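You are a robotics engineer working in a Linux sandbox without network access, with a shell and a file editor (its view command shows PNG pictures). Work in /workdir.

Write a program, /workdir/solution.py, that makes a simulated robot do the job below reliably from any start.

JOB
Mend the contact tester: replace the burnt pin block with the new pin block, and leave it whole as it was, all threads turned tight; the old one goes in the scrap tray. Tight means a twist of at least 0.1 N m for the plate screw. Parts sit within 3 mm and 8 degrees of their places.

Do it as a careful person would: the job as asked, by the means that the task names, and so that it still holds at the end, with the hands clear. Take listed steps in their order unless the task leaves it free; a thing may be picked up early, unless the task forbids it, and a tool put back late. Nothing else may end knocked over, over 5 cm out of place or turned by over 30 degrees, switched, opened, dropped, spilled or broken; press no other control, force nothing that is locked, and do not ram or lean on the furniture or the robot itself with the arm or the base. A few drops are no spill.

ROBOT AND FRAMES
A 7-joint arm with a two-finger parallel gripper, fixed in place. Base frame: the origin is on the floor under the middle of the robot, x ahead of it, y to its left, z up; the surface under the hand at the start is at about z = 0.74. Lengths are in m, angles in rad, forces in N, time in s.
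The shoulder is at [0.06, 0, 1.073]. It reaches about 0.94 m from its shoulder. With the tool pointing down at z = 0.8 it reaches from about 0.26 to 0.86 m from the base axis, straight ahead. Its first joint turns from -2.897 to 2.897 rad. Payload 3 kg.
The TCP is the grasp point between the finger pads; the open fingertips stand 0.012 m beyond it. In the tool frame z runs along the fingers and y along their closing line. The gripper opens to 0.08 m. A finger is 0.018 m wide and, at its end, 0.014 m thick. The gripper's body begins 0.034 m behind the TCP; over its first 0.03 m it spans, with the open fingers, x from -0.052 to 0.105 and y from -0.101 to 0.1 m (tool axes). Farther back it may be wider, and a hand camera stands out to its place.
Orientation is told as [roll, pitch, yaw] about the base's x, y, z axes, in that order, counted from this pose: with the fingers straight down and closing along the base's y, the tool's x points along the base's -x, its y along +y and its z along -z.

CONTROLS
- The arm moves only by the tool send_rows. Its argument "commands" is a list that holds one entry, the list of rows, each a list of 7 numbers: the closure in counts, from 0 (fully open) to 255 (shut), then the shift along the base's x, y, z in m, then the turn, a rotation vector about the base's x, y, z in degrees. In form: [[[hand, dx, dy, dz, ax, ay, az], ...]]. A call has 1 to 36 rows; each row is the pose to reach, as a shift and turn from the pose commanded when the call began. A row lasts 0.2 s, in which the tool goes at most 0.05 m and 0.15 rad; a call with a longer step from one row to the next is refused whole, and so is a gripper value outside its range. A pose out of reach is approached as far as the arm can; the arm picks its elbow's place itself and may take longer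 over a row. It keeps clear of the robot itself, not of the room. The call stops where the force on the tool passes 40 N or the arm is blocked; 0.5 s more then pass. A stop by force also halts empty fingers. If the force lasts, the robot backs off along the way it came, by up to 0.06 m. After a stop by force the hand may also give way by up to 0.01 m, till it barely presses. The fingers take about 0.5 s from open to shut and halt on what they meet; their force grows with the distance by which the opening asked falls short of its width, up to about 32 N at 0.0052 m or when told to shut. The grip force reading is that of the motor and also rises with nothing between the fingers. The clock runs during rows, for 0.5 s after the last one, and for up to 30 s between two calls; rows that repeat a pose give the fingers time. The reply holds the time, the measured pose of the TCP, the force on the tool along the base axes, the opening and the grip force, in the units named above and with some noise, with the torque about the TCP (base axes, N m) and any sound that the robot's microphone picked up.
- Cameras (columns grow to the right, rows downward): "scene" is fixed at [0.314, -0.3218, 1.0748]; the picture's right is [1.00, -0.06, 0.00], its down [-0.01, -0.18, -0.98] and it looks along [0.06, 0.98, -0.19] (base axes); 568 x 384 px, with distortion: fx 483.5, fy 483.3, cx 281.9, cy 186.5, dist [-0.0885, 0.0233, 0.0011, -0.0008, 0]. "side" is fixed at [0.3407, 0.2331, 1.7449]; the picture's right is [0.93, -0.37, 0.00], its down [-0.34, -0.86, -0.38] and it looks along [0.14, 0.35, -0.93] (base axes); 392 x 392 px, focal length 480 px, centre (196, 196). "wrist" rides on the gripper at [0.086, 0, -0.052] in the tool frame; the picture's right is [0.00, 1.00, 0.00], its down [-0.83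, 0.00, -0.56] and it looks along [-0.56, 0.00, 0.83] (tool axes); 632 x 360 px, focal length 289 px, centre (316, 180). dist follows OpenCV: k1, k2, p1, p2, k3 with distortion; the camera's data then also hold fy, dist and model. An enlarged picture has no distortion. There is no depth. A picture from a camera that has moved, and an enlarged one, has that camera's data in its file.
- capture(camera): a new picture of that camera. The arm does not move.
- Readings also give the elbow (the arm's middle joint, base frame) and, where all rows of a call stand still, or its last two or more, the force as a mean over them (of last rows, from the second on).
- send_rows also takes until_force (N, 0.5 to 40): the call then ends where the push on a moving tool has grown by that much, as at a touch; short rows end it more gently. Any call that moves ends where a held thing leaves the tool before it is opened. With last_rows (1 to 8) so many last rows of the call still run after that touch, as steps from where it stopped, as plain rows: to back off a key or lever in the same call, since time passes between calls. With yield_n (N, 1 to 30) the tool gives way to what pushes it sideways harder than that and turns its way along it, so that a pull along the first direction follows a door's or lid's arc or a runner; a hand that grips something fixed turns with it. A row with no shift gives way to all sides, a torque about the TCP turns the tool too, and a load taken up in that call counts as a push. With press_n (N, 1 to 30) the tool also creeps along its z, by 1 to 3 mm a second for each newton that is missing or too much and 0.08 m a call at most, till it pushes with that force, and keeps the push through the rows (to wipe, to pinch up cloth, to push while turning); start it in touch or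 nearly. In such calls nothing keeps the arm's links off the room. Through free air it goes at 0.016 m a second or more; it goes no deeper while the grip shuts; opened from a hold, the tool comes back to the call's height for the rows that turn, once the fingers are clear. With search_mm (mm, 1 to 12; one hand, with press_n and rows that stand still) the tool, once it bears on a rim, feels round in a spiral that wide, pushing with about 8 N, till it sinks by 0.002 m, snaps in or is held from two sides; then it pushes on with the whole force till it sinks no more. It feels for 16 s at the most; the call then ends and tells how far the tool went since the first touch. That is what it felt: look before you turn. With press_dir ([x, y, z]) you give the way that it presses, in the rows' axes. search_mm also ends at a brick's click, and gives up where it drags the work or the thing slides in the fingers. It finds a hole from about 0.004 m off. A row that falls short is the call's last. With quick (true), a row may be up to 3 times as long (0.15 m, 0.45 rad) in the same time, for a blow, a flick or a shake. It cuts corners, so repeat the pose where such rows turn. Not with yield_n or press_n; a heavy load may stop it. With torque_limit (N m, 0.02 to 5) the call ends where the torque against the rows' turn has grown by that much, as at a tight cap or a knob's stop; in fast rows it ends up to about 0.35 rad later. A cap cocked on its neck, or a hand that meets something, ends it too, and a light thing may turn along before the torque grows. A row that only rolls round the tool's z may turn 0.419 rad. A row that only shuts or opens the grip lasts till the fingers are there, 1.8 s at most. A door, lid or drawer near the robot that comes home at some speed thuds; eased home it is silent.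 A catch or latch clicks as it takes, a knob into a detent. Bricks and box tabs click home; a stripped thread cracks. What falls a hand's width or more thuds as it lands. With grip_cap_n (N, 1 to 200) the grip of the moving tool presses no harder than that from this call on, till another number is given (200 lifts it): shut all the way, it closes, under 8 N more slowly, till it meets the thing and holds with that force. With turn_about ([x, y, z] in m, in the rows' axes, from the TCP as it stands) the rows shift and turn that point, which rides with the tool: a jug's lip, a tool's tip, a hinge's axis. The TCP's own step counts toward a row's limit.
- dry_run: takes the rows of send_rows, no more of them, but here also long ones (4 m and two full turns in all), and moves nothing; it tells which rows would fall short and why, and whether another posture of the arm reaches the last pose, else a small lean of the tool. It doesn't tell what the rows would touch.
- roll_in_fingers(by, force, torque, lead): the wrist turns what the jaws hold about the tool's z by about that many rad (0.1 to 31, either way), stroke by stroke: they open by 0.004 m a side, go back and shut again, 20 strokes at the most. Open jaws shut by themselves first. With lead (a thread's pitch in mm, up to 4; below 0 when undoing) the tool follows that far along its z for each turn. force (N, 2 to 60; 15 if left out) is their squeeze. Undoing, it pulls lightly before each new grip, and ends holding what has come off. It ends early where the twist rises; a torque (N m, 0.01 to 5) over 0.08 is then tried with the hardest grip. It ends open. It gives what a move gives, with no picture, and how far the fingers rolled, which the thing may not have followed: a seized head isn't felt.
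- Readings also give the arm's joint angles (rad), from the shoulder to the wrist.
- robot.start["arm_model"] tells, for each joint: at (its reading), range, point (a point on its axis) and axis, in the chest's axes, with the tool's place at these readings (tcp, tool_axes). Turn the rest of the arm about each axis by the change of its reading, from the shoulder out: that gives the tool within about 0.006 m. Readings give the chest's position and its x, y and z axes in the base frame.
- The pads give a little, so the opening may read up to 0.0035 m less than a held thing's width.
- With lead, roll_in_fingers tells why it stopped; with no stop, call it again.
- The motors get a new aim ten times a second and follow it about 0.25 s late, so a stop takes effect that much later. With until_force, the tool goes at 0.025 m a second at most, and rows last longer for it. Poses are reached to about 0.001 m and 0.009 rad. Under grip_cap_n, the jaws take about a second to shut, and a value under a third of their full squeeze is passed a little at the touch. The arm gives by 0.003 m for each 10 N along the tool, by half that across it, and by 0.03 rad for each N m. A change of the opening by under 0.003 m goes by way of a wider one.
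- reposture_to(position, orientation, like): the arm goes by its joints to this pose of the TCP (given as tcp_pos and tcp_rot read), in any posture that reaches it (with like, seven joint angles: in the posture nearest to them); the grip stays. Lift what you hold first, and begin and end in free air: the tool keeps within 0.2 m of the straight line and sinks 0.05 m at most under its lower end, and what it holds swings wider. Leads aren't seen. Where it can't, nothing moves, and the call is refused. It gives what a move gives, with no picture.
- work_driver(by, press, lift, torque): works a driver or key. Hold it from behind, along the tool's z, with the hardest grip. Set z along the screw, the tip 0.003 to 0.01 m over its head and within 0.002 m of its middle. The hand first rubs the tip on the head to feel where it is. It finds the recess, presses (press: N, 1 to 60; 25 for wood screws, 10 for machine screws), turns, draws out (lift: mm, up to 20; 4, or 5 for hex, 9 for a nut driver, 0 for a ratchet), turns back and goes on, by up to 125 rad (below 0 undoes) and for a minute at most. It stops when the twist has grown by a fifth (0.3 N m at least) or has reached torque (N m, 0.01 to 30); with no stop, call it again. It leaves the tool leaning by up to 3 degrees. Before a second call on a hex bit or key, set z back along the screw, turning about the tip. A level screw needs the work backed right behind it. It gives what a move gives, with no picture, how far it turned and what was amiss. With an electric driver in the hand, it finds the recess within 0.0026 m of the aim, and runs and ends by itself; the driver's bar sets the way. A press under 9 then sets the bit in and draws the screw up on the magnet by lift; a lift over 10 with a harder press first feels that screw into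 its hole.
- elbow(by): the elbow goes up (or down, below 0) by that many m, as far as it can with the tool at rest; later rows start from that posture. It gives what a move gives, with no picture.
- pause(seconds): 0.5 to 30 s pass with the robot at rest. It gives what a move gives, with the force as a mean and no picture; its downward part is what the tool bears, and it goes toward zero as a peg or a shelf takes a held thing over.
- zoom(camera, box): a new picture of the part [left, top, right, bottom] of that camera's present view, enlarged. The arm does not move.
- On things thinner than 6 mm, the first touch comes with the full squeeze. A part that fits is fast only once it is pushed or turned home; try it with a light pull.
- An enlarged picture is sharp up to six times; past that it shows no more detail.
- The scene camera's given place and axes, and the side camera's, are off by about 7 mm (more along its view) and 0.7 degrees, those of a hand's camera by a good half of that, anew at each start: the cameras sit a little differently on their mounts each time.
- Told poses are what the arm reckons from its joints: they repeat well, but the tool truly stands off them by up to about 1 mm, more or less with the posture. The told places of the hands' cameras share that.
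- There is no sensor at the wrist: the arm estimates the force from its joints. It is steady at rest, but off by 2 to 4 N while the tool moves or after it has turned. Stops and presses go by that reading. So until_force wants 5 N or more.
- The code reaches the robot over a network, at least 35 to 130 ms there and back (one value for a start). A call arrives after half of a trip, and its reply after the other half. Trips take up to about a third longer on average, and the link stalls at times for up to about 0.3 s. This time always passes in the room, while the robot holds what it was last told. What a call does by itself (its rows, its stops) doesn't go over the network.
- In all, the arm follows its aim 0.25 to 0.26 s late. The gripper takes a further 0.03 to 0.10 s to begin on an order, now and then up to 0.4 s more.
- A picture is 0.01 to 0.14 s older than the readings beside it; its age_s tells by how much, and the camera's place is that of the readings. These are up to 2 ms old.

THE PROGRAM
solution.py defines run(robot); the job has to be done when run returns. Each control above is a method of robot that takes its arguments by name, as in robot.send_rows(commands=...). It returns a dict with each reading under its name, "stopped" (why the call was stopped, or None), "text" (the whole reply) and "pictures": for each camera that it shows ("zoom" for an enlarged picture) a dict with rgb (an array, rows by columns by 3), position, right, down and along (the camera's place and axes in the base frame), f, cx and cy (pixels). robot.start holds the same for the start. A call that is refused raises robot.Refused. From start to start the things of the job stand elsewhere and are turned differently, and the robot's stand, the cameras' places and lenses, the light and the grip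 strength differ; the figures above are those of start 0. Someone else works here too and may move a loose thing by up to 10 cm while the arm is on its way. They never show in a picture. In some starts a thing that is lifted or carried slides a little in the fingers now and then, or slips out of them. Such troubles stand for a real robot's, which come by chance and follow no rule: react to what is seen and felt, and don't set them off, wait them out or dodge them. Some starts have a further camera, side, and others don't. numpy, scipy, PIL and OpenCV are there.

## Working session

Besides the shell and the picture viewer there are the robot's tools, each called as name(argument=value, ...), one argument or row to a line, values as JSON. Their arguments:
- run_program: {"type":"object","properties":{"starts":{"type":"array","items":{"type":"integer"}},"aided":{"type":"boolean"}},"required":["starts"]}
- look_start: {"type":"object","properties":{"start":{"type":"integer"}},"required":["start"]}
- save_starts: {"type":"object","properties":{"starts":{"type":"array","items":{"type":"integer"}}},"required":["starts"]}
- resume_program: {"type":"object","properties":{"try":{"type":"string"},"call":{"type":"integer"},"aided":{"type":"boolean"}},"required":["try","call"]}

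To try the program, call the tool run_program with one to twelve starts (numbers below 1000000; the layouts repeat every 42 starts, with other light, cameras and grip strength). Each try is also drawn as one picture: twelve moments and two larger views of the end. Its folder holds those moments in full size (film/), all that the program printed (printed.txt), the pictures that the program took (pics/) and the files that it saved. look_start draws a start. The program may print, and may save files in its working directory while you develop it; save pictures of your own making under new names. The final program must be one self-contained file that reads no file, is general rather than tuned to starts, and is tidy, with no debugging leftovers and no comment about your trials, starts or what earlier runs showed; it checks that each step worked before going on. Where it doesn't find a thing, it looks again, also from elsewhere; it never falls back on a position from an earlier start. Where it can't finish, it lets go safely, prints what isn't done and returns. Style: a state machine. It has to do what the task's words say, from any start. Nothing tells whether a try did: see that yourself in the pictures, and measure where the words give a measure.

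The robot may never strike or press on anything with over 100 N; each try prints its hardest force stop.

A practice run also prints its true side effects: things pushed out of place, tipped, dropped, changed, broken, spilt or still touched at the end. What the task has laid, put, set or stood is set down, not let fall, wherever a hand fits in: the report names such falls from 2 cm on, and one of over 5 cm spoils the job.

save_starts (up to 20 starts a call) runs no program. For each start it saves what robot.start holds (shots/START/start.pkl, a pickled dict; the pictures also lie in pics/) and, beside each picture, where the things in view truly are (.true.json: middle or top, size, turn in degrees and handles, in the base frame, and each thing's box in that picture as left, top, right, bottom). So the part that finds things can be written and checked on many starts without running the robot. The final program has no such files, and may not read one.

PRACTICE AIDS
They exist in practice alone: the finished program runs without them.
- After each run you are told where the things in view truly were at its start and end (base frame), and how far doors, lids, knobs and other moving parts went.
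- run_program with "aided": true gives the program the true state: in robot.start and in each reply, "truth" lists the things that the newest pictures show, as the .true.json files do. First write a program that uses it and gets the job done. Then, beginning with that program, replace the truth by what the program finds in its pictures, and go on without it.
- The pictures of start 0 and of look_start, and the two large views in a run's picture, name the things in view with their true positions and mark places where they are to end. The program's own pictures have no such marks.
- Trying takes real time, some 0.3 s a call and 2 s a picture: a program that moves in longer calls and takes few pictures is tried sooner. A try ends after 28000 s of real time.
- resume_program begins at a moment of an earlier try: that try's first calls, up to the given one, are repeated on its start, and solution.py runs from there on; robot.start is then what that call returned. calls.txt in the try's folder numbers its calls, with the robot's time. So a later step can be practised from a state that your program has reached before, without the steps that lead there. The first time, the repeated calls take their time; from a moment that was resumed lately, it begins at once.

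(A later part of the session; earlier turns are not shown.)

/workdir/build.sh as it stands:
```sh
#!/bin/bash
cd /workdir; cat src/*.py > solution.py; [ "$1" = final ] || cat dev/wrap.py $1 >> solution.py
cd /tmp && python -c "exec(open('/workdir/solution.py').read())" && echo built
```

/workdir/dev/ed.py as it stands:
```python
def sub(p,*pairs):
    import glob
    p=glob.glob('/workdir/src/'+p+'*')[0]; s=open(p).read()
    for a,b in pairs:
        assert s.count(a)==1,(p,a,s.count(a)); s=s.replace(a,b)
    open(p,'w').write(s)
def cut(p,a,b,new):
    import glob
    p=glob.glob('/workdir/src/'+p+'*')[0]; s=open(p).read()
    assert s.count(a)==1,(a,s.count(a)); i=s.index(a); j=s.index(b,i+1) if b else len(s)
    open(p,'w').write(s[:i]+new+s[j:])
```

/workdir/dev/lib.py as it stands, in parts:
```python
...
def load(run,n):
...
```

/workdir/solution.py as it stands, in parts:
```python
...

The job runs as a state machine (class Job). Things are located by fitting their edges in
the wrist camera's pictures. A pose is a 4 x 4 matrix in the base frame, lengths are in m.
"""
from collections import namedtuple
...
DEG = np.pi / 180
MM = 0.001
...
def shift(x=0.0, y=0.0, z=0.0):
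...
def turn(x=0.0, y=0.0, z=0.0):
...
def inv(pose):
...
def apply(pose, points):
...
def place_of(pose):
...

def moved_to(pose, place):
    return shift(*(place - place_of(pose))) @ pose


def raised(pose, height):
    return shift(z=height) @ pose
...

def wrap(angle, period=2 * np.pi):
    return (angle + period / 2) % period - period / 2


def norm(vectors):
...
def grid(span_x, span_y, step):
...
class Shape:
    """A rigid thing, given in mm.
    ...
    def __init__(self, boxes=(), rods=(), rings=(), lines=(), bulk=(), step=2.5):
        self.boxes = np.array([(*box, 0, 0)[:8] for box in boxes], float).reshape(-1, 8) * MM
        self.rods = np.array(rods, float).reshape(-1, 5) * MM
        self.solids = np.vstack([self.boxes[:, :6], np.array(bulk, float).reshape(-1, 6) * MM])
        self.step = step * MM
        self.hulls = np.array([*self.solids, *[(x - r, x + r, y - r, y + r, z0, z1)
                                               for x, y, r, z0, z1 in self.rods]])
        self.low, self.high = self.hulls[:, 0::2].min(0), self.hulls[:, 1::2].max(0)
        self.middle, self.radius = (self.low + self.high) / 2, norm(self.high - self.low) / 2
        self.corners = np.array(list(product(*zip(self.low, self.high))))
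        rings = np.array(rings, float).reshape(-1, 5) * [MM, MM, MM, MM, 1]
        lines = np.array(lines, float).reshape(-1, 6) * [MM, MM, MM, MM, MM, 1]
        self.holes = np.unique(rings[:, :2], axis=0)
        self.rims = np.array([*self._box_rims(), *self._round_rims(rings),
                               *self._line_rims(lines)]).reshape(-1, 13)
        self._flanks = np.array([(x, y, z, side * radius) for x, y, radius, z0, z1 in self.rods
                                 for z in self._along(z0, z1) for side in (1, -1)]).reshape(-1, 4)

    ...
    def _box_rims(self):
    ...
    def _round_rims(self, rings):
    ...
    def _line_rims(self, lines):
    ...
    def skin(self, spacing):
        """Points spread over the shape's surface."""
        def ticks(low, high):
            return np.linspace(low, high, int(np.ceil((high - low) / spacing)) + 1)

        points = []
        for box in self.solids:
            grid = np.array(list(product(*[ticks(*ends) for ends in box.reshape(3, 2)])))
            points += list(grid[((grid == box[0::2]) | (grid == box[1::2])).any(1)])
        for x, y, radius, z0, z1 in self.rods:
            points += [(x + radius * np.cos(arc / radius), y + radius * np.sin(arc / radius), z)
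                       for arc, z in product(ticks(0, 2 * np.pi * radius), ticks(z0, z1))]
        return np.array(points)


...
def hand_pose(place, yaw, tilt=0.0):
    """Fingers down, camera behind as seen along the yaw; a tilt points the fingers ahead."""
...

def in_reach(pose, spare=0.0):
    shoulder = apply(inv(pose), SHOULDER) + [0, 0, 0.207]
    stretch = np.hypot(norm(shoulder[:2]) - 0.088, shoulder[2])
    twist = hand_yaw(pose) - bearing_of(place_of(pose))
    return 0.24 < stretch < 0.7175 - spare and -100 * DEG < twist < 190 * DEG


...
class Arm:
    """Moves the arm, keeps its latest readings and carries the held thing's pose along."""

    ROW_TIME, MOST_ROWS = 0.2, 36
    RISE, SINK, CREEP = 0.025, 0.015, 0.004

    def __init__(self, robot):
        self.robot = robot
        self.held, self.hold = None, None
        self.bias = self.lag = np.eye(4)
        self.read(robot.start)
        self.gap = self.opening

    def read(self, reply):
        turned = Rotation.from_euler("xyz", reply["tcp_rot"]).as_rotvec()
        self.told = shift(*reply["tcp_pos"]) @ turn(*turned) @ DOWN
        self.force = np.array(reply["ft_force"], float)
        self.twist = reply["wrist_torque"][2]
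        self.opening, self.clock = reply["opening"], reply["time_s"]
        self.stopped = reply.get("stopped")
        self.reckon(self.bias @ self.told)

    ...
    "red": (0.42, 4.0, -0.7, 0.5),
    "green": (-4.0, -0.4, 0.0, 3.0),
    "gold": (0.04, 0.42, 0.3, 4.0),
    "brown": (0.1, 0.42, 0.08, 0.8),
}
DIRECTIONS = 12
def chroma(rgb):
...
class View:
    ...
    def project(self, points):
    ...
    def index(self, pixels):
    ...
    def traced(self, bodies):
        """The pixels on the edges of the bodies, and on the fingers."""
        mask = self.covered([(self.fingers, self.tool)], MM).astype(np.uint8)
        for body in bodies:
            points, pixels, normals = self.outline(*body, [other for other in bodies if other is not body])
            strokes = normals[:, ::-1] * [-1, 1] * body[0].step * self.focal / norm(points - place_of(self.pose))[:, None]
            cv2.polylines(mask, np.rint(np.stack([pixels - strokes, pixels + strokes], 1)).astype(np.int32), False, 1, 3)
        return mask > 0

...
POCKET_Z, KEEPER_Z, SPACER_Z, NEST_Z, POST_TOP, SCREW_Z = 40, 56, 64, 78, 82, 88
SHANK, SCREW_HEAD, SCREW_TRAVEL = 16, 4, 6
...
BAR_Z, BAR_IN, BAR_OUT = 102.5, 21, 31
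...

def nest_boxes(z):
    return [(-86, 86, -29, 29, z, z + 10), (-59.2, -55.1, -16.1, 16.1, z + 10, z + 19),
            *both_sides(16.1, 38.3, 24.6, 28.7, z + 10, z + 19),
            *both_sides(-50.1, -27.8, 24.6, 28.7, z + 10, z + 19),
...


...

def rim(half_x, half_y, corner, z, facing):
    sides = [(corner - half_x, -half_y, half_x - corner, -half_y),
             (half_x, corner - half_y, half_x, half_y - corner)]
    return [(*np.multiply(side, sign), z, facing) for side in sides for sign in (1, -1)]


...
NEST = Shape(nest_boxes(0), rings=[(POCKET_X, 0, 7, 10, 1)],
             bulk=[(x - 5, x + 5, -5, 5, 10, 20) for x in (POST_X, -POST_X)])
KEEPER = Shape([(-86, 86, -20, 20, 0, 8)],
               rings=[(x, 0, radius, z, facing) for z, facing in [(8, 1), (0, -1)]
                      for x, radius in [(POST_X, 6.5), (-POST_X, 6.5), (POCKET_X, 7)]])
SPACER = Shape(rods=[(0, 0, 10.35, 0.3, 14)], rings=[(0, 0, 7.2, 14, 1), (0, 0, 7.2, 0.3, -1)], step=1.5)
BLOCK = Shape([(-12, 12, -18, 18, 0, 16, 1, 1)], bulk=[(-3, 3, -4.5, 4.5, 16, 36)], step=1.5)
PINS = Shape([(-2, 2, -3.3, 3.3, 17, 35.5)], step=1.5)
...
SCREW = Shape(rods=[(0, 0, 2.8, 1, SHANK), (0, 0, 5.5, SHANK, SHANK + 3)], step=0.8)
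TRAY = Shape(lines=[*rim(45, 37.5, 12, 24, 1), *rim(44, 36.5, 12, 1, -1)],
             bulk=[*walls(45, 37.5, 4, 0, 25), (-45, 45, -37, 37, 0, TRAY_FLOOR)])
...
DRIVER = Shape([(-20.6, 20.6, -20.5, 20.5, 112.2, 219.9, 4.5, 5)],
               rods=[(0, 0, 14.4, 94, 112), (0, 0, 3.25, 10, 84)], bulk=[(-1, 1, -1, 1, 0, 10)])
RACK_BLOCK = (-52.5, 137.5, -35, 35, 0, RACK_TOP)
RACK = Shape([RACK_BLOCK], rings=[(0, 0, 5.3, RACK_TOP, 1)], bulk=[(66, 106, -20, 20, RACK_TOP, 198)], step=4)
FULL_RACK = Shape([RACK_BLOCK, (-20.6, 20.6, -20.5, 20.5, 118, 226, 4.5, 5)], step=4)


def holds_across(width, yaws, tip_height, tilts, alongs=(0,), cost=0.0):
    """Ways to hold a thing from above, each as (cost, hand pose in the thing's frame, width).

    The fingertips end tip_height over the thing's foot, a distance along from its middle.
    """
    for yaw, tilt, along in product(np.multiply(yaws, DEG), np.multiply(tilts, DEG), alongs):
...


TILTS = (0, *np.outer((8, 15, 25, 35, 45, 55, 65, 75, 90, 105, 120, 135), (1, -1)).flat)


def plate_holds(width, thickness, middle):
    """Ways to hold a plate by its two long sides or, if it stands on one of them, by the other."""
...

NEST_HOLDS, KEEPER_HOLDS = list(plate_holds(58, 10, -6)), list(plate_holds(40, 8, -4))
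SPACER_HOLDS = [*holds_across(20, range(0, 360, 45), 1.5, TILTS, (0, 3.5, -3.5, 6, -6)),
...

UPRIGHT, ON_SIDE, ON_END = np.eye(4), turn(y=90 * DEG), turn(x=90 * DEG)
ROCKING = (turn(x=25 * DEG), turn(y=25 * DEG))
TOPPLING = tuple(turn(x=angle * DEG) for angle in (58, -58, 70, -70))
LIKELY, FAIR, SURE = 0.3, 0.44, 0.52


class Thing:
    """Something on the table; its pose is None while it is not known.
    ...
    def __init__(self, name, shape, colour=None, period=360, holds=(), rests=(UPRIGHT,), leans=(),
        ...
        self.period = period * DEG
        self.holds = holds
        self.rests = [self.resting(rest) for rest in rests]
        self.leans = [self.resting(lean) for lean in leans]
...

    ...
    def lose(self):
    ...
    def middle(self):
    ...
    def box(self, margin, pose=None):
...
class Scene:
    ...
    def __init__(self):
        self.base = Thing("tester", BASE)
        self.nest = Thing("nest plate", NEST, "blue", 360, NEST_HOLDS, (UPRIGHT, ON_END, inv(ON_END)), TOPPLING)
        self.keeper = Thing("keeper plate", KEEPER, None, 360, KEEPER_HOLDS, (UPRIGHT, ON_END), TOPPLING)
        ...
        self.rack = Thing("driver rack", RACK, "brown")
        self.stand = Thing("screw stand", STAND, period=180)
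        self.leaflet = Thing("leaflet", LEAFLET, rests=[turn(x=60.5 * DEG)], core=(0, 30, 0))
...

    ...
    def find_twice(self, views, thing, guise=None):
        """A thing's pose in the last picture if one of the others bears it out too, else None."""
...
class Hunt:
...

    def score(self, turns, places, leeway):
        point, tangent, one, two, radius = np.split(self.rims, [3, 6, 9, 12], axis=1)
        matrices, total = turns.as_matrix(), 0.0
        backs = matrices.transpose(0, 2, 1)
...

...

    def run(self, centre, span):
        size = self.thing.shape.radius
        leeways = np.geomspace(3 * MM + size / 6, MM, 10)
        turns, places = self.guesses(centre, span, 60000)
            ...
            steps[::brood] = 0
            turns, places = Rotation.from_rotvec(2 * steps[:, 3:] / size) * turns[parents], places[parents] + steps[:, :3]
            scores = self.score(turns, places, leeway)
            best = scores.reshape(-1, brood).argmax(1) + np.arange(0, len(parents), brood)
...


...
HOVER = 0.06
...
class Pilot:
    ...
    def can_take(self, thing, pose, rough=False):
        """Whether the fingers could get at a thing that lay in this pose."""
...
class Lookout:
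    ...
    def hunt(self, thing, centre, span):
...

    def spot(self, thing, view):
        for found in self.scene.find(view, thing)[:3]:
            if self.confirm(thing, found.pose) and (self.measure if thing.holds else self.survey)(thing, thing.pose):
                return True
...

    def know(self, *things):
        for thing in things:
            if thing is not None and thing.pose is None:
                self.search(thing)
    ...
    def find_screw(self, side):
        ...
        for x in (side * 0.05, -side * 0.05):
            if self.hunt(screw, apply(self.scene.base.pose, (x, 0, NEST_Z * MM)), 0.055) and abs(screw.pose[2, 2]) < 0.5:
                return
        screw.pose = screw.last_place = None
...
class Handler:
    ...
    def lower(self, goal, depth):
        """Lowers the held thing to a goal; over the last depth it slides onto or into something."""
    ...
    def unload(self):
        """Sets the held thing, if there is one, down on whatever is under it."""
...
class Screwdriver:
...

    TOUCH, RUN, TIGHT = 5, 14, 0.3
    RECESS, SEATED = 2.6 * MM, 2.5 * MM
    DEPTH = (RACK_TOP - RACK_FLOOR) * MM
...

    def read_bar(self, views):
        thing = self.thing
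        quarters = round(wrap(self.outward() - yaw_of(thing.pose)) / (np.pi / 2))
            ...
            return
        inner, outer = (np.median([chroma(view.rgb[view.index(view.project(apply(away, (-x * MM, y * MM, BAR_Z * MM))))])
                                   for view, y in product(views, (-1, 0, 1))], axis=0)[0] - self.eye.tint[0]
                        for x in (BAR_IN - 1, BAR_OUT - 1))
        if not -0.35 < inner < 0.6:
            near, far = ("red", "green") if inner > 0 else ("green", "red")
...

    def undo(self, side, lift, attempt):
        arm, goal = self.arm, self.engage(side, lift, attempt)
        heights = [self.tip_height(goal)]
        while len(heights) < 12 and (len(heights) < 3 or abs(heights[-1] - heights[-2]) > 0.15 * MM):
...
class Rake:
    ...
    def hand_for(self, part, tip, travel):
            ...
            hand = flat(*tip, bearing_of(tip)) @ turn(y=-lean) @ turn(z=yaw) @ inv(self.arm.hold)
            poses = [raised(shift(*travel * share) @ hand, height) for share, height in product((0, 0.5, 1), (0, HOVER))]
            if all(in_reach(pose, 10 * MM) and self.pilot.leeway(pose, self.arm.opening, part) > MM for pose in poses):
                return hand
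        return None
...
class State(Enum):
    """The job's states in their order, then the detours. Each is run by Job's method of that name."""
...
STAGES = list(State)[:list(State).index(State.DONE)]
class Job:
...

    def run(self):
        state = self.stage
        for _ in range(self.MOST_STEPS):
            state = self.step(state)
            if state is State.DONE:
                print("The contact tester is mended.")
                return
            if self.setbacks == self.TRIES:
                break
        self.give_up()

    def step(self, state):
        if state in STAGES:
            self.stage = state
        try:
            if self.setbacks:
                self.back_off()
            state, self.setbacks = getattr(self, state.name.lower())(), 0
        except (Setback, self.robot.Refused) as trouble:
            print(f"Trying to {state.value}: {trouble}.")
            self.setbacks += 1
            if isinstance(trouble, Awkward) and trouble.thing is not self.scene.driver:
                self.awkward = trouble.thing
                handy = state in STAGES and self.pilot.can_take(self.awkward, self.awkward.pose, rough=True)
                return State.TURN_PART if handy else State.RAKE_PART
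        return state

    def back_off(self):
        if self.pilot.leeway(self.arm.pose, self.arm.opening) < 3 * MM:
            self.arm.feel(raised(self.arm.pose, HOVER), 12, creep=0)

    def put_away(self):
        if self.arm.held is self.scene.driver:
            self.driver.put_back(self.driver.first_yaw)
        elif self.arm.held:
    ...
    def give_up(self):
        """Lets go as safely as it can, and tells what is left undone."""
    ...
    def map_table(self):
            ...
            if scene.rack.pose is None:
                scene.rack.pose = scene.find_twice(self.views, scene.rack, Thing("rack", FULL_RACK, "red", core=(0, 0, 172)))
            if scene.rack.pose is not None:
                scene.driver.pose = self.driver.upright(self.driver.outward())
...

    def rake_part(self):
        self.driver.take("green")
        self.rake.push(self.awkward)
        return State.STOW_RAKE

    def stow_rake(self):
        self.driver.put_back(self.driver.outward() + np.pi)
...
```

```bash
cd /workdir && ./L 038_74 'pin block|RIGHT_WAY|STATE' | head -60; cat dev/show.py; cat dev/lib.py | head -60; ls runs/038_start74 | head -8; ls shots | head; 
```

```text
 3.7 FIND_TESTER => STATE MAP_TABLE
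 8.0 MAP_TABLE => STATE CALIBRATE cpu5.8
 31.8 CALIBRATE => STATE FIND_NEW_BLOCK cpu2.5
 41.7 FIT 11 new pin block 0.75 [-223.1 -136.3 0.5] y61.5 l[0. 0.]
 41.7 FIT 11 new pin block 0.40 [-213.3 -125.8 12.5] y-116.3 l[ 80.7 -39.9]
 41.7 FIT 11 new pin block 0.49 [-225.9 -128.8 18.5] y63.7 l[39.9 80.7]
 41.7 FIT 11 new pin block 0.34 [121.8 153.6 0.5] y71.0 l[0. 0.]
 41.7 FIT 11 new pin block 0.34 [135.7 116.1 12.5] y64.3 l[-81.1 39.1]
 41.7 FIT 11 new pin block 0.26 [130.3 121.9 18.5] y-23.6 l[ 82.5 -36.1]
 41.7 FIT 11 new pin block 0.00 [ 71.5 168.2 0.5] y72.2 l[0. 0.]
 41.7 FIT 11 new pin block 0.19 [ 85.1 168.3 12.5] y-107.4 l[ 85.9 -26.9]
 41.7 FIT 11 new pin block 0.27 [ 96.2 144.9 18.5] y-111.2 l[-32.5 -83.9]
 41.7 FIT 11 new pin block 0.43 [173.6 -80.9 0.5] y77.8 l[0. 0.]
 41.7 FIT 11 new pin block 0.38 [208.2 -97. 12.5] y79.5 l[-88.5 16.5]
 41.7 FIT 11 new pin block 0.07 [ 214.5 -103.1 18.5] y12.2 l[88. 19.1]
 41.7 FIT 11 new pin block 0.33 [-74.8 210.8 0.5] y76.3 l[0. 0.]
 41.7 FIT 11 new pin block 0.00 [-59.6 191.4 12.5] y-113.5 l[ 82.5 -35.9]
 41.7 FIT 11 new pin block 0.12 [-81. 184.4 18.5] y160.9 l[-85.1 29.4]
 41.7 FIT 12 new pin block 0.90 [-223.2 -136.3 0.5] y61.4 l[0. 0.]
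 58.6 RIGHT_WAY_ROUND ('0.84', '[-223.3 -135.8 -0.1] y-118.7 l[ 1.5 -0.2]')
 58.6 FIND_NEW_BLOCK => STATE UNDO_SCREWS cpu5.9
 127.5 UNDO_SCREWS => STATE UNDO_SCREWS cpu2.6
 151.9 UNDO_SCREWS => STATE STOW_DRIVER
 181.8 STOW_DRIVER => STATE CHECK_LOOSE
 187.2 CHECK_LOOSE => STATE SET_TO_DRIVE
 274.5 SET_TO_DRIVE => STATE TAKE_APART cpu3.2
 311.8 TAKE_APART => STATE TAKE_APART cpu1.3
 350.5 TAKE_APART => STATE TAKE_APART
 386.7 TAKE_APART => STATE TAKE_APART
 424.3 TAKE_APART => STATE SCRAP_BURNT_BLOCK cpu1.0
 426.8 FIT 49 burnt pin block 0.62 [23.2 0.1 40. ] y-0.4 l[0. 0.]
 444.8 FIT 51 burnt pin block 0.87 [199.9 -60.3 65.4] y-93.7 l[-1. 0.1]
 444.8 HOLD burnt pin block [ 0.4 -0.1 -0.9] [ 0.2 1.3 -0.2] origin [ 0.9 -0.2 -0.9]
 455.0 LOWER ('burnt pin block', '[200.4 -62.9 4.9] y-94.0 l[-0.2 0. ]')
 461.3 FIT 52 burnt pin block 0.83 [199.8 -62.8 4.5] y-93.9 l[0. 0.]
 461.3 SCRAP_BURNT_BLOCK => STATE PUT_TOGETHER cpu1.4
 466.4 FIT 53 new pin block 0.91 [-223.7 -136.3 0.9] y-118.8 l[ 1.5 -0.2]
 483.2 FIT 54 new pin block 0.84 [24.2 0.2 99.4] y-0.1 l[ 0.2 -1.8]
 483.2 HOLD new pin block [-0.3 -0.1 0.5] [ 0.1 1.7 -0.1] origin [ 0.3 -0.2 0.5]
 492.5 LOWER ('new pin block', '[23.7 0.1 40.9] y0.0 l[-0.1 0.2]')
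 498.5 FIT 55 new pin block 0.75 [23. 0.3 40. ] y-0.0 l[0. 0.]
 498.5 PUT_TOGETHER => STATE PUT_TOGETHER cpu1.0
 534.9 PUT_TOGETHER => STATE PUT_TOGETHER cpu1.0
 571.6 PUT_TOGETHER => STATE PUT_TOGETHER
 607.4 PUT_TOGETHER => STATE PUT_TOGETHER cpu1.1
 643.8 PUT_TOGETHER => STATE CHECK_SCREWS cpu1.1
 655.7 CHECK_SCREWS => STATE TIGHTEN_SCREWS
 702.5 TIGHTEN_SCREWS => STATE TIGHTEN_SCREWS cpu1.7
 722.6 TIGHTEN_SCREWS => STATE RETURN_DRIVER
 819.1 RETURN_DRIVER => STATE INSPECT cpu3.4
 826.7 FIT 86 burnt pin block 0.87 [199.8 -62.7 4.5] y-93.8 l[0. 0.]
 829.9 INSPECT => STATE DONE
from lib import *
# show.py run n n n ... [run n ...]; overlay = poses believed BEFORE the picture; negative n = no overlay
ims=[]
for a in sys.argv[1:]:
    if '_' in a or '*' in a: run=a.replace('_','_start'); continue
    v,S=load(run,abs(int(a))); ims.append(paint(v,S.bodies() if int(a)>0 else [],S.bodies(),run+' '+a))
sheet(ims,min(3,len(ims)))
import pickle,glob,time,sys,os
def _src(upto): return ''.join(open(f).read() for f in sorted(glob.glob('/workdir/src/*.py')) if int(os.path.basename(f)[:2])<=upto)
open('/tmp/cat.py','w').write(_src(99)); exec(compile(_src(99),'/tmp/cat.py','exec'))
np.set_printoptions(precision=2,suppress=True,linewidth=200)
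def sets():
    for f in sorted(glob.glob('/workdir/runs/01[45]_*/all.pkl')): yield f.split('/')[-2][9:],pickle.load(open(f,'rb'))
def mkview(d,mount=np.eye(4),tint=np.array([.05,.2])): return View(d['picture'],mount,tint,d['opening'])
def six(p): return np.r_[p[:3,3]/MM,rotvec(p)/DEG]
def paint(v,bodies,screens=(),label='',sc=1,mask=None):
    im=v.rgb[...,::-1].clip(0,255).astype(np.uint8).copy()
    if mask is not None: im[mask]=im[mask]//2+np.array([0,127,0],np.uint8)
    im=cv2.resize(im,None,fx=sc,fy=sc,interpolation=cv2.INTER_CUBIC)
    for sh,po in bodies:
        if po is None: continue
        for a in (v.outline(sh,po,[s for s in screens if s[1] is not po])[1]+.5)*sc-.5: cv2.circle(im,tuple(np.round(a*8).astype(int)),6,(255,0,255),-1,cv2.LINE_AA,3)
    cv2.putText(im,label,(3,12),0,.4,(0,255,255));return im
def sheet(ims,n=3,out='a'):
    ims=list(ims)
    while len(ims)%n: ims.append(ims[0]*0)
    cv2.imwrite(f'/workdir/pics/{out}.png',np.vstack([np.hstack(ims[i:i+n]) for i in range(0,len(ims),n)]))
MO=np.eye(4);MO[:3]=np.c_[(0,1,0),(-.8269,0,-.5624),(-.5624,0,.8269),CAMERA_PLACE]
def old(run,name,mount=np.eye(4),opening=.08):
    d=pickle.load(open(glob.glob(f'/workdir/runs/{run}*/{name}.pkl')[0],'rb'))
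    v=View(d,mount,np.array([.07,.2]),opening); v.T=flat(*d['c'][:2],TABLE,-45*DEG); v.name=name; v.truth=d['truth']; return v
def oldcal(run):
    vs=[old(run,f'cal{i}') for i in range(5)]+[old(run,'over0')]+([old(run,'t0')] if run=='004' else [])
    T=fit(vs,WHOLE_TESTER,vs[0].T,slack(5,5,.3,0,0,2),mount=slack(5,5,5,.6,.6,.6),reaches=(24,16,10,6,3,2,2))
    return inv(vs[0].told)@vs[0].pose,T
def misfit(vs,sh,P,scr=()):
    o=[]
    for v in vs:
        _,px,n=v.outline(sh,P,scr);a,f=v.edge_offsets(px,n,4);o.append(np.where(f,a,3))
    o=np.concatenate(o);return np.mean(o**2/(1+o**2))
def load(run,n):
    d=pickle.load(open(glob.glob(f'/workdir/runs/{run}/v{n:03d}.pkl')[0],'rb')); v=View(d['picture'],d['mount'],d['tint'],d['opening']); v.d=d; v.n=n
    S=Scene()
    for t in S.things: t.pose=d['poses'].get(t.name)
    return v,S
calls.txt
film
film.png
log.txt
pics
printed.txt
solution.py
v001.pkl
0
1
10
11
12
13
14
15
16
17
```

```bash
cd /workdir/dev && python show.py 038_74 -13 -14 -15 -49 -55 -86; python - <<'E'
import json,glob
f=sorted(glob.glob('/workdir/shots/0/pics/*side*.true.json')+glob.glob('/workdir/shots/0/*side*.true.json'))
print(f)
for t in json.load(open(f[0])) if isinstance(json.load(open(f[0])),list) else json.load(open(f[0])).items(): print(t)
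E
```

```text
['/workdir/shots/0/pics/000_side.true.json']
('time_s', 0.0)
('things', [{'name': 'new pin block', 'centre': [0.287, 0.607, 0.758], 'size': [0.024, 0.036, 0.036], 'yaw': 144.0, 'tilt': 0, 'foot_top_z': [0.74, 0.776], 'box': [100, 215, 117, 235]}, {'name': 'keeper plate', 'centre': [0.514, 0.578, 0.8], 'size': [0.172, 0.04, 0.008], 'yaw': -45.0, 'tilt': 0, 'foot_top_z': [0.796, 0.804]}, {'name': 'brass spacer', 'centre': [0.463, 0.629, 0.811], 'size': [0.02, 0.02, 0.014], 'yaw': -45.0, 'tilt': 0, 'foot_top_z': [0.804, 0.818]}, {'name': 'brass spacer', 'centre': [0.565, 0.527, 0.811], 'size': [0.02, 0.02, 0.014], 'yaw': -45.0, 'tilt': 0, 'foot_top_z': [0.804, 0.818]}, {'name': 'nest plate', 'centre': [0.514, 0.578, 0.831], 'size': [0.172, 0.058, 0.025], 'yaw': -45.0, 'tilt': 0, 'foot_top_z': [0.818, 0.843], 'box': [167, 161, 254, 216]}, {'name': 'burnt pin block', 'centre': [0.53, 0.561, 0.798], 'size': [0.024, 0.036, 0.036], 'yaw': -45.0, 'tilt': 0, 'foot_top_z': [0.78, 0.816]}, {'name': 'scrap tray', 'top': [0.613, 0.394, 0.744], 'size': [0.084, 0.069], 'yaw': -49.0}])
```

View /workdir/pics/a.png

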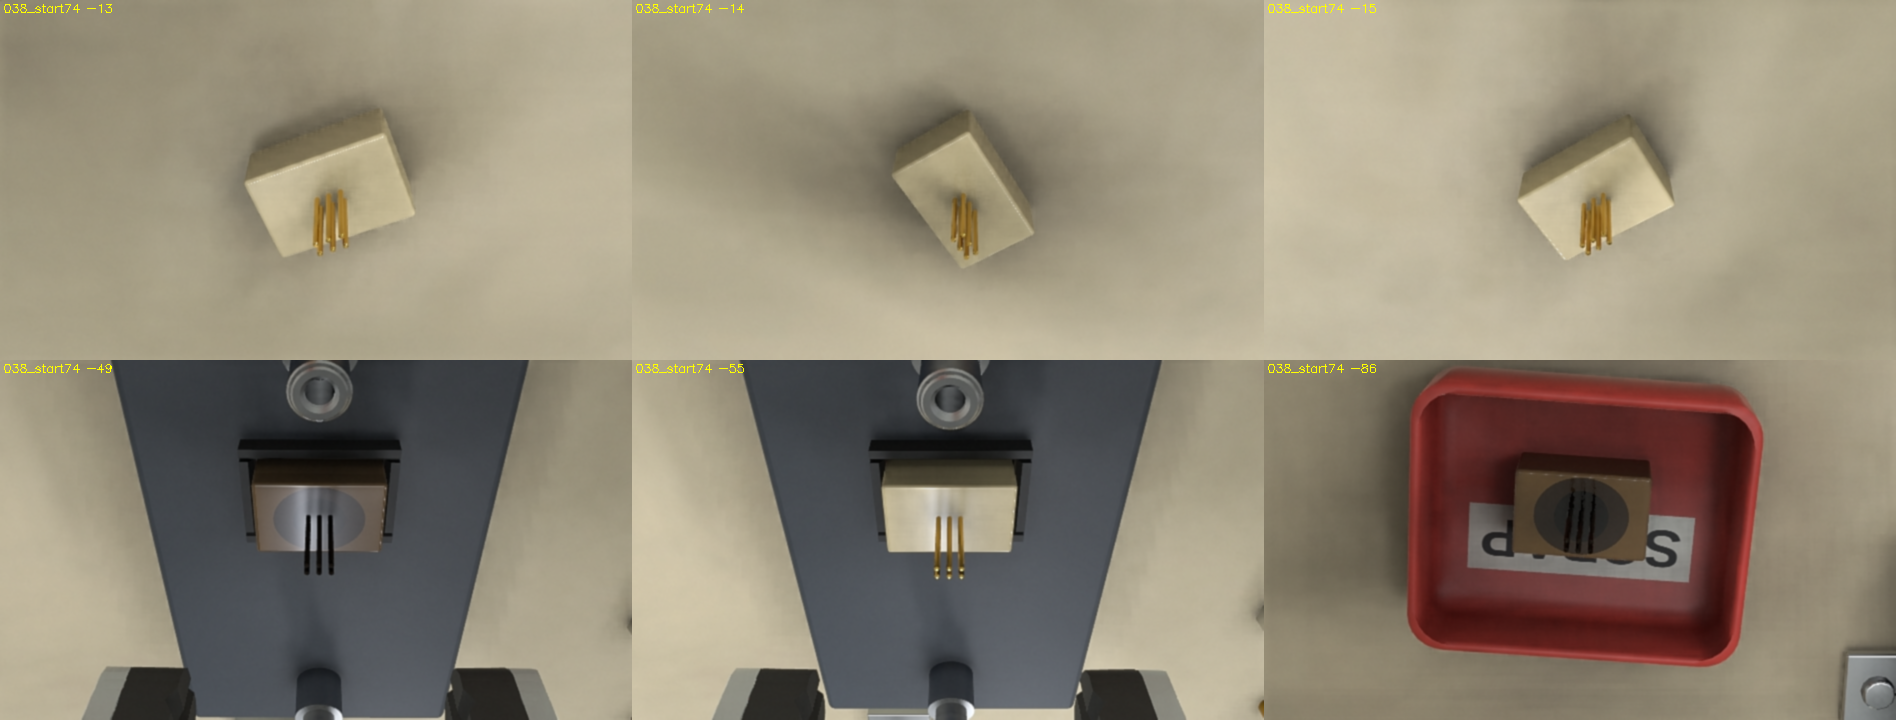

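```bash
cd /workdir && grep -l Traceback runs/03*/printed.txt; cp -r src /tmp/src_038; cat > /tmp/tidy.py <<'E'
from ed import *
sub('00',
('''The job runs as a state machine (class Job). Things are located by fitting their edges in
the wrist camera's pictures. A pose is a 4 x 4 matrix in the base frame, lengths are in m.
''','''The electric driver undoes the two plate screws, which stay hanging in the nest plate. The nest plate,
the spacers and the keeper plate are laid aside, the pin blocks are swapped, all is put together again,
the screws are driven tight and the driver is left in its rack as it stood.

The job runs as a state machine (class Job, at the end). Things are located by fitting their edges in
the wrist camera's pictures. A pose is a 4 x 4 matrix in the base frame, lengths are in m.
'''),
('''def moved_to(pose, place):
    return shift(*(place - place_of(pose))) @ pose


''',''),
('''def wrap(angle''','''def wrap(angle'''))
sub('10',
('''        self.rims = np.array([*self._box_rims(), *self._round_rims(rings),
                               *self._line_rims(lines)]).reshape(-1, 13)
''','''        self.rims = np.array([*self._box_rims(), *self._round_rims(rings), *self._line_rims(lines)]).reshape(-1, 13)
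'''),
('''            grid = np.array(list(product(*[ticks(*ends) for ends in box.reshape(3, 2)])))
            points += list(grid[((grid == box[0::2]) | (grid == box[1::2])).any(1)])
''','''            lattice = np.array(list(product(*[ticks(*ends) for ends in box.reshape(3, 2)])))
            points += list(lattice[((lattice == box[0::2]) | (lattice == box[1::2])).any(1)])
'''))
sub('20',
('''        self.opening, self.clock = reply["opening"], reply["time_s"]
''','''        self.opening = reply["opening"]
'''),
('''def in_reach(pose, spare=0.0):
''','''def in_reach(pose, spare=0.0):
    """Whether the arm can stretch to the wrist of this hand pose, and the last joint turn to it."""
'''),
('''    RISE, SINK, CREEP = 0.025, 0.015, 0.004
''','''    RISE, SINK, CREEP = 0.025, 0.015, 0.004  # speeds in m/s
'''))
sub('30',
('''    "green": (-4.0, -0.4, 0.0, 3.0),
''',''),
('''    "brown": (0.1, 0.42, 0.08, 0.8),
''',''),
('''            strokes = normals[:, ::-1] * [-1, 1] * body[0].step * self.focal / norm(points - place_of(self.pose))[:, None]
            cv2.polylines(mask, np.rint(np.stack([pixels - strokes, pixels + strokes], 1)).astype(np.int32), False, 1, 3)
''','''            lengths = body[0].step * self.focal / norm(points - place_of(self.pose))
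            strokes = normals[:, ::-1] * [-1, 1] * lengths[:, None]
            ends = np.stack([pixels - strokes, pixels + strokes], 1)
            cv2.polylines(mask, np.rint(ends).astype(np.int32), False, 1, 3)
'''))
sub('40',
('''    The fingertips end tip_height over the thing's foot, a distance along from its middle.
''','''    The fingertips end tip_height over the thing's foot; alongs are distances along it from its middle.
'''),
('''TILTS = (0, *np.outer((8, 15, 25, 35, 45, 55, 65, 75, 90, 105, 120, 135), (1, -1)).flat)


''',''),
('''FULL_RACK = Shape([RACK_BLOCK, (-20.6, 20.6, -20.5, 20.5, 118, 226, 4.5, 5)], step=4)

''','''FULL_RACK = Shape([RACK_BLOCK, (-20.6, 20.6, -20.5, 20.5, 118, 226, 4.5, 5)], step=4)

TILTS = (0, *np.outer((8, 15, 25, 35, 45, 55, 65, 75, 90, 105, 120, 135), (1, -1)).flat)

'''),
('''def nest_boxes(z):
''','''def nest_boxes(z):
    """The nest plate with its foot at z, and the guides that stand on it."""
'''),
('''def rim(half_x, half_y, corner, z, facing):
''','''def rim(half_x, half_y, corner, z, facing):
    """The straight sides of a level rectangle with round corners."""
'''),
('''LIKELY, FAIR, SURE = 0.3, 0.44, 0.52
''','''LIKELY, FAIR, SURE = 0.3, 0.44, 0.52  # shares of a thing's edges that a picture bears out
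'''))
cut('40','NEST_HOLDS, KEEPER_HOLDS =','UPRIGHT, ON_SIDE, ON_END =','''def spacer_holds():
    """Ways to hold a spacer across its round side or, if it lies on that, by its two ends."""
    yield from holds_across(20, range(0, 360, 45), 1.5, TILTS, (0, 3.5, -3.5, 6, -6))
    yield from holds_across(20, range(0, 360, 45), 5, TILTS[:5], cost=0.5)
    for roll, side in product(range(0, 360, 15), (1, -1)):
        yield 3.0, shift(z=7 * MM) @ turn(z=roll * DEG) @ turn(x=side * np.pi / 2) @ shift(z=-5 * MM), 14 * MM


def block_holds():
    """Ways to hold a pin block by its long sides, by its short ones or from corner to corner."""
    diagonals = [base + side * angle for base, side, angle in product((0, 180), (1, -1), (26, 34, 42))]
    for tip_height, cost in [(2, 0.0), (8.3, 0.1)]:
        yield from holds_across(24, (90, 270), tip_height, TILTS, (0, 6, -6, 11, -11), cost)
        yield from holds_across(36, (0, 180), tip_height, TILTS, (0, 6, -6), cost + 0.3)
        yield from holds_across(42.5, diagonals, tip_height, TILTS[:7], cost=cost + 4.0)
    yield from holds_across(24, (90, 270), 10, range(-30, 31, 3), (12, -12), 2.0)


def screw_holds():
    """Ways to hold a screw by its head or, if it lies, from end to end."""
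    for side, tilt, x, back in product((1, -1), (0, 45, 55, 65, 79), (0, 6.5), (0, 1.5)):
        at_head = hand_pose((0, 0, (SHANK + 1.5) * MM), -side * np.pi / 2, side * tilt * DEG)
        yield 0.01 * tilt + 0.3 * back - 0.1 * x, at_head @ shift(-side * x * MM, 0, -(7.7 + back) * MM), 11 * MM
    for yaw, x in product((0, np.pi), (0, 5, -5)):
        yield 3 + 0.1 * abs(x), shift(z=10 * MM) @ turn(x=-79 * DEG) @ hand_pose((x * MM, 0, 9 * MM), yaw), 20 * MM


def driver_holds():
    """Ways to hold the electric driver by the top of its body."""
    for yaw, tilt in product(range(0, 360, 90), (*range(0, 44, 4), 48, 56, 64)):
        yield 0.03 * tilt, hand_pose((0, 0, 199 * MM), yaw * DEG, tilt * DEG), 42 * MM


''')
sub('40',('        self.holds = holds\n','        self.holds = list(holds)\n'))
cut('50','        self.nest = Thing("nest plate"','        self.stand = Thing(','''        self.nest = Thing("nest plate", NEST, "blue", holds=plate_holds(58, 10, -6),
                          rests=(UPRIGHT, ON_END, inv(ON_END)), leans=TOPPLING)
        self.keeper = Thing("keeper plate", KEEPER, holds=plate_holds(40, 8, -4),
                            rests=(UPRIGHT, ON_END), leans=TOPPLING)
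        self.spacers = [Thing(f"{which} spacer", SPACER, "gold", period=1, holds=spacer_holds(),
                              rests=(UPRIGHT, ON_END), leans=ROCKING)
                        for which in ("first", "second")]
        self.burnt, self.fresh = (Thing(f"{which} pin block", BLOCK, period=180, holds=block_holds(),
                                        rests=(UPRIGHT, ON_SIDE, ON_END), leans=ROCKING, mark=PINS)
                                  for which in ("burnt", "new"))
        self.screw = Thing("fallen screw", SCREW, period=1, holds=screw_holds(),
                           rests=[turn(x=79 * DEG)], leans=ROCKING, core=(0, 0, 10), sure=LIKELY)
        self.tray = Thing("scrap tray", TRAY, "red", period=180, core=(0, 0, 12))
        self.driver = Thing("electric driver", DRIVER, "red", period=90, holds=driver_holds(),
                            rests=(ON_SIDE, UPRIGHT))
        self.rack = Thing("driver rack", RACK)
''')
sub('50',
('''            turns, places = Rotation.from_rotvec(2 * steps[:, 3:] / size) * turns[parents], places[parents] + steps[:, :3]
''','''            turns = Rotation.from_rotvec(2 * steps[:, 3:] / size) * turns[parents]
            places = places[parents] + steps[:, :3]
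'''),
('''    def score(self, turns, places, leeway):
''','''    def score(self, turns, places, leeway):
        """How well each guess lies on edges and colours that no other thing accounts for."""
'''),
('''    def run(self, centre, span):
''','''    def run(self, centre, span):
        """The best fit within a span round a centre."""
'''))
sub('65',
('''            if self.hunt(screw, apply(self.scene.base.pose, (x, 0, NEST_Z * MM)), 0.055) and abs(screw.pose[2, 2]) < 0.5:
''','''            half = apply(self.scene.base.pose, (x, 0, NEST_Z * MM))
            if self.hunt(screw, half, 0.055) and abs(screw.pose[2, 2]) < 0.5:
'''),
('''    def spot(self, thing, view):
''','''    def spot(self, thing, view):
        """Looks for a thing in one picture and measures what it finds. Tells whether it is there."""
'''),
('''    def know(self, *things):
''','''    def know(self, *things):
        """Searches for those of the things whose pose is not known."""
'''))
sub('80',
('''        inner, outer = (np.median([chroma(view.rgb[view.index(view.project(apply(away, (-x * MM, y * MM, BAR_Z * MM))))])
                                   for view, y in product(views, (-1, 0, 1))], axis=0)[0] - self.eye.tint[0]
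                        for x in (BAR_IN - 1, BAR_OUT - 1))
''','''        inner, outer = (self.redness(views, apply(away, np.array([(-x, y, BAR_Z) for y in (-1, 0, 1)]) * MM))
                        for x in (BAR_IN - 1, BAR_OUT - 1))
'''),
('''    def read_bar(self, views):
''','''    def redness(self, views, points):
        """How red the pictures show these points; below zero for green."""
        tones = [chroma(view.rgb[view.index(view.project(points))])[:, 0] for view in views]
        return np.median(tones) - self.eye.tint[0]

    def read_bar(self, views):
        """Tells from the colour and the length of the bar's near end how the driver is turned and set."""
'''),
('''            poses = [raised(shift(*travel * share) @ hand, height) for share, height in product((0, 0.5, 1), (0, HOVER))]
''','''            poses = [raised(shift(*travel * share) @ hand, height)
                     for share, height in product((0, 0.5, 1), (0, HOVER))]
'''),
('''    TOUCH, RUN, TIGHT = 5, 14, 0.3
''','''    TOUCH, RUN = 5, 14  # pushes in N
    TIGHT = 0.3  # a twist in N m
'''),
('''    def undo(self, side, lift, attempt):
''','''    def undo(self, side, lift, attempt):
        """Runs a screw up till it rises no further, and draws the bit off it sideways."""
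'''))
sub('90',
('''                scene.rack.pose = scene.find_twice(self.views, scene.rack, Thing("rack", FULL_RACK, "red", core=(0, 0, 172)))
''','''                with_driver = Thing("full rack", FULL_RACK, "red", core=(0, 0, 172))
                scene.rack.pose = scene.find_twice(self.views, scene.rack, with_driver)
'''),
('''    def rake_part(self):
''','''    def rake_part(self):
        if self.arm.held is self.awkward:
            self.handler.unload()
            self.awkward.lose()
            return self.stage
'''))
cut('90','    def run(self):\n        state = self.stage','    def back_off(self):','''    def run(self):
        state, steps = self.stage, 0
        try:
            while state is not State.DONE and self.setbacks < self.TRIES and steps < self.MOST_STEPS:
                state, steps = self.step(state), steps + 1
        except Exception as fault:  # whatever it is, the hand still has to let go safely
            print(f"Trying to {state.value}: stopped by {fault!r}.")
        if state is State.DONE:
            print("The contact tester is mended.")
        else:
            self.give_up()

    def step(self, state):
        """Runs one state and gives the next."""
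        if state in STAGES:
            self.stage = state
        try:
            if self.setbacks:
                self.back_off()
            state, self.setbacks = getattr(self, state.name.lower())(), 0
        except (Setback, self.robot.Refused) as trouble:
            print(f"Trying to {state.value}: {trouble}.")
            self.setbacks += 1
            if isinstance(trouble, Awkward) and trouble.thing is not self.scene.driver:
                return self.detour(state, trouble.thing)
        return state

    def detour(self, state, part):
        """The state that makes an awkward part easier to handle."""
        self.awkward = part
        handy = state in STAGES and (part is self.arm.held or self.pilot.can_take(part, part.pose, rough=True))
        return State.TURN_PART if handy else State.RAKE_PART

''')
E
cd dev && ./P /tmp/tidy.py && cd .. && awk 'length>120 {print FILENAME":"FNR": "length}' src/*.py; ./build.sh final; grep -n "_HOLDS\|CORNER_TO" solution.py
cat > /tmp/cmp.py <<'E'
import glob,numpy as np,pickle
def ld(d):
    g={}; exec(''.join(open(f).read() for f in sorted(glob.glob(d+'/*.py'))),g); return g
a,b=ld('/tmp/src_038'),ld('/workdir/src')
A,B=a['Scene'](),b['Scene']()
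for s,t in zip(A.things,B.things):
    same=len(s.holds)==len(t.holds) and all(abs(x[0]-y[0])<1e-12 and np.allclose(x[1],y[1]) and x[2]==y[2] for x,y in zip(s.holds,t.holds))
    print(s.name,t.name,len(t.holds),same,s.period==t.period,s.colour,t.colour,np.allclose(s.rests,t.rests),np.allclose(s.leans,t.leans),np.allclose(s.core,t.core),s.sure==t.sure,(s.mark is None)==(t.mark is None))
E
python /tmp/cmp.py; grep -n -i '#\|"""' solution.py | grep -i 'start\|trial\|\brun\b\|earlier\|debug\|test\b'; grep -n 'print\|open(' solution.py; grep -n -B3 '^# ------' solution.py | head -60
```

```text
built
tester tester 0 True True None None True True True True True
nest plate nest plate 448 True True blue blue True True True True True
keeper plate keeper plate 448 True True None None True True True True True
first spacer first spacer 1088 True True gold gold True True True True True
second spacer second spacer 1088 True True gold gold True True True True True
burnt pin block burnt pin block 1052 True True None None True True True True True
new pin block new pin block 1052 True True None None True True True True True
fallen screw fallen screw 46 True True None None True True True True True
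scrap tray scrap tray 0 True True red red True True True True True
electric driver electric driver 56 True True red red True True True True True
driver rack driver rack 0 True True brown None True True True True True
screw stand screw stand 0 True True None None True True True True True
leaflet leaflet 0 True True None None True True True True True
340:    """Moves the arm, keeps its latest readings and carries the held thing's pose along."""
396:        """Goes through free air from waypoint to waypoint, starting and ending each leg gently."""
1222:        """Goes to a pose by the shortest clear route; an empty hand arrives opened to the gap."""
1300:        """Measures a loose part's pose in full, starting from a guess. Tells whether it is there."""
1584:    TOUCH, RUN = 5, 14  # pushes in N
1806:        """Pushes toward open ground, each as the tip's start and the part's travel."""
1848:    """The job's states in their order, then the detours. Each is run by Job's method of that name."""
1905:            print(f"Trying to {state.value}: stopped by {fault!r}.")
1907:            print("The contact tester is mended.")
1920:            print(f"Trying to {state.value}: {trouble}.")
1947:        print("Not done:", "; ".join(state.value for state in STAGES[STAGES.index(self.stage):]) + ".")
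36-        self.thing = thing
37-
38-
39:# ---------------------------------------------------------------- poses
--
125-    return middle + np.array(list(product((-span, span), repeat=3))) * [1, 1, 0.5]
126-
127-
128:# ---------------------------------------------------------------- shapes
--
261-        return np.array(points)
262-
263-
264:# ---------------------------------------------------------------- the hand and its reach
--
432-        return self.send([self.aim] * rows, press_n=force, press_dir=[0, 0, -1])
433-
434-
435:# ---------------------------------------------------------------- pictures
--
683-        return self.develop(self.robot.zoom(camera="wrist", box=box)["pictures"]["zoom"])
684-
685-
686:# ---------------------------------------------------------------- the things, in mm
--
851-        return apply(self.pose if pose is None else pose, corners)
852-
853-
854:# ---------------------------------------------------------------- the scene
--
1094-        return best_of(found for found in fits if self.scene.is_possible(self.thing, found.pose))
1095-
1096-
1097:# ---------------------------------------------------------------- keeping clear
--
1250-        raise Setback("there is no place to look from")
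1251-
1252-
1253:# ---------------------------------------------------------------- looking for things
--
1434-        return np.inf if offset is None else norm(offset[:2])
1435-
1436-
1437:# ---------------------------------------------------------------- picking and placing
--
1572-            self.let_go(self.width + 8 * MM)
1573-
1574-
1575:# ---------------------------------------------------------------- the electric driver
--
1842-        raise Setback(f"there is no way to get at the {part.name}")
1843-
1844-
1845:# ---------------------------------------------------------------- the job
```

```bash
cd /workdir && ./build.sh
```

```text
built
```

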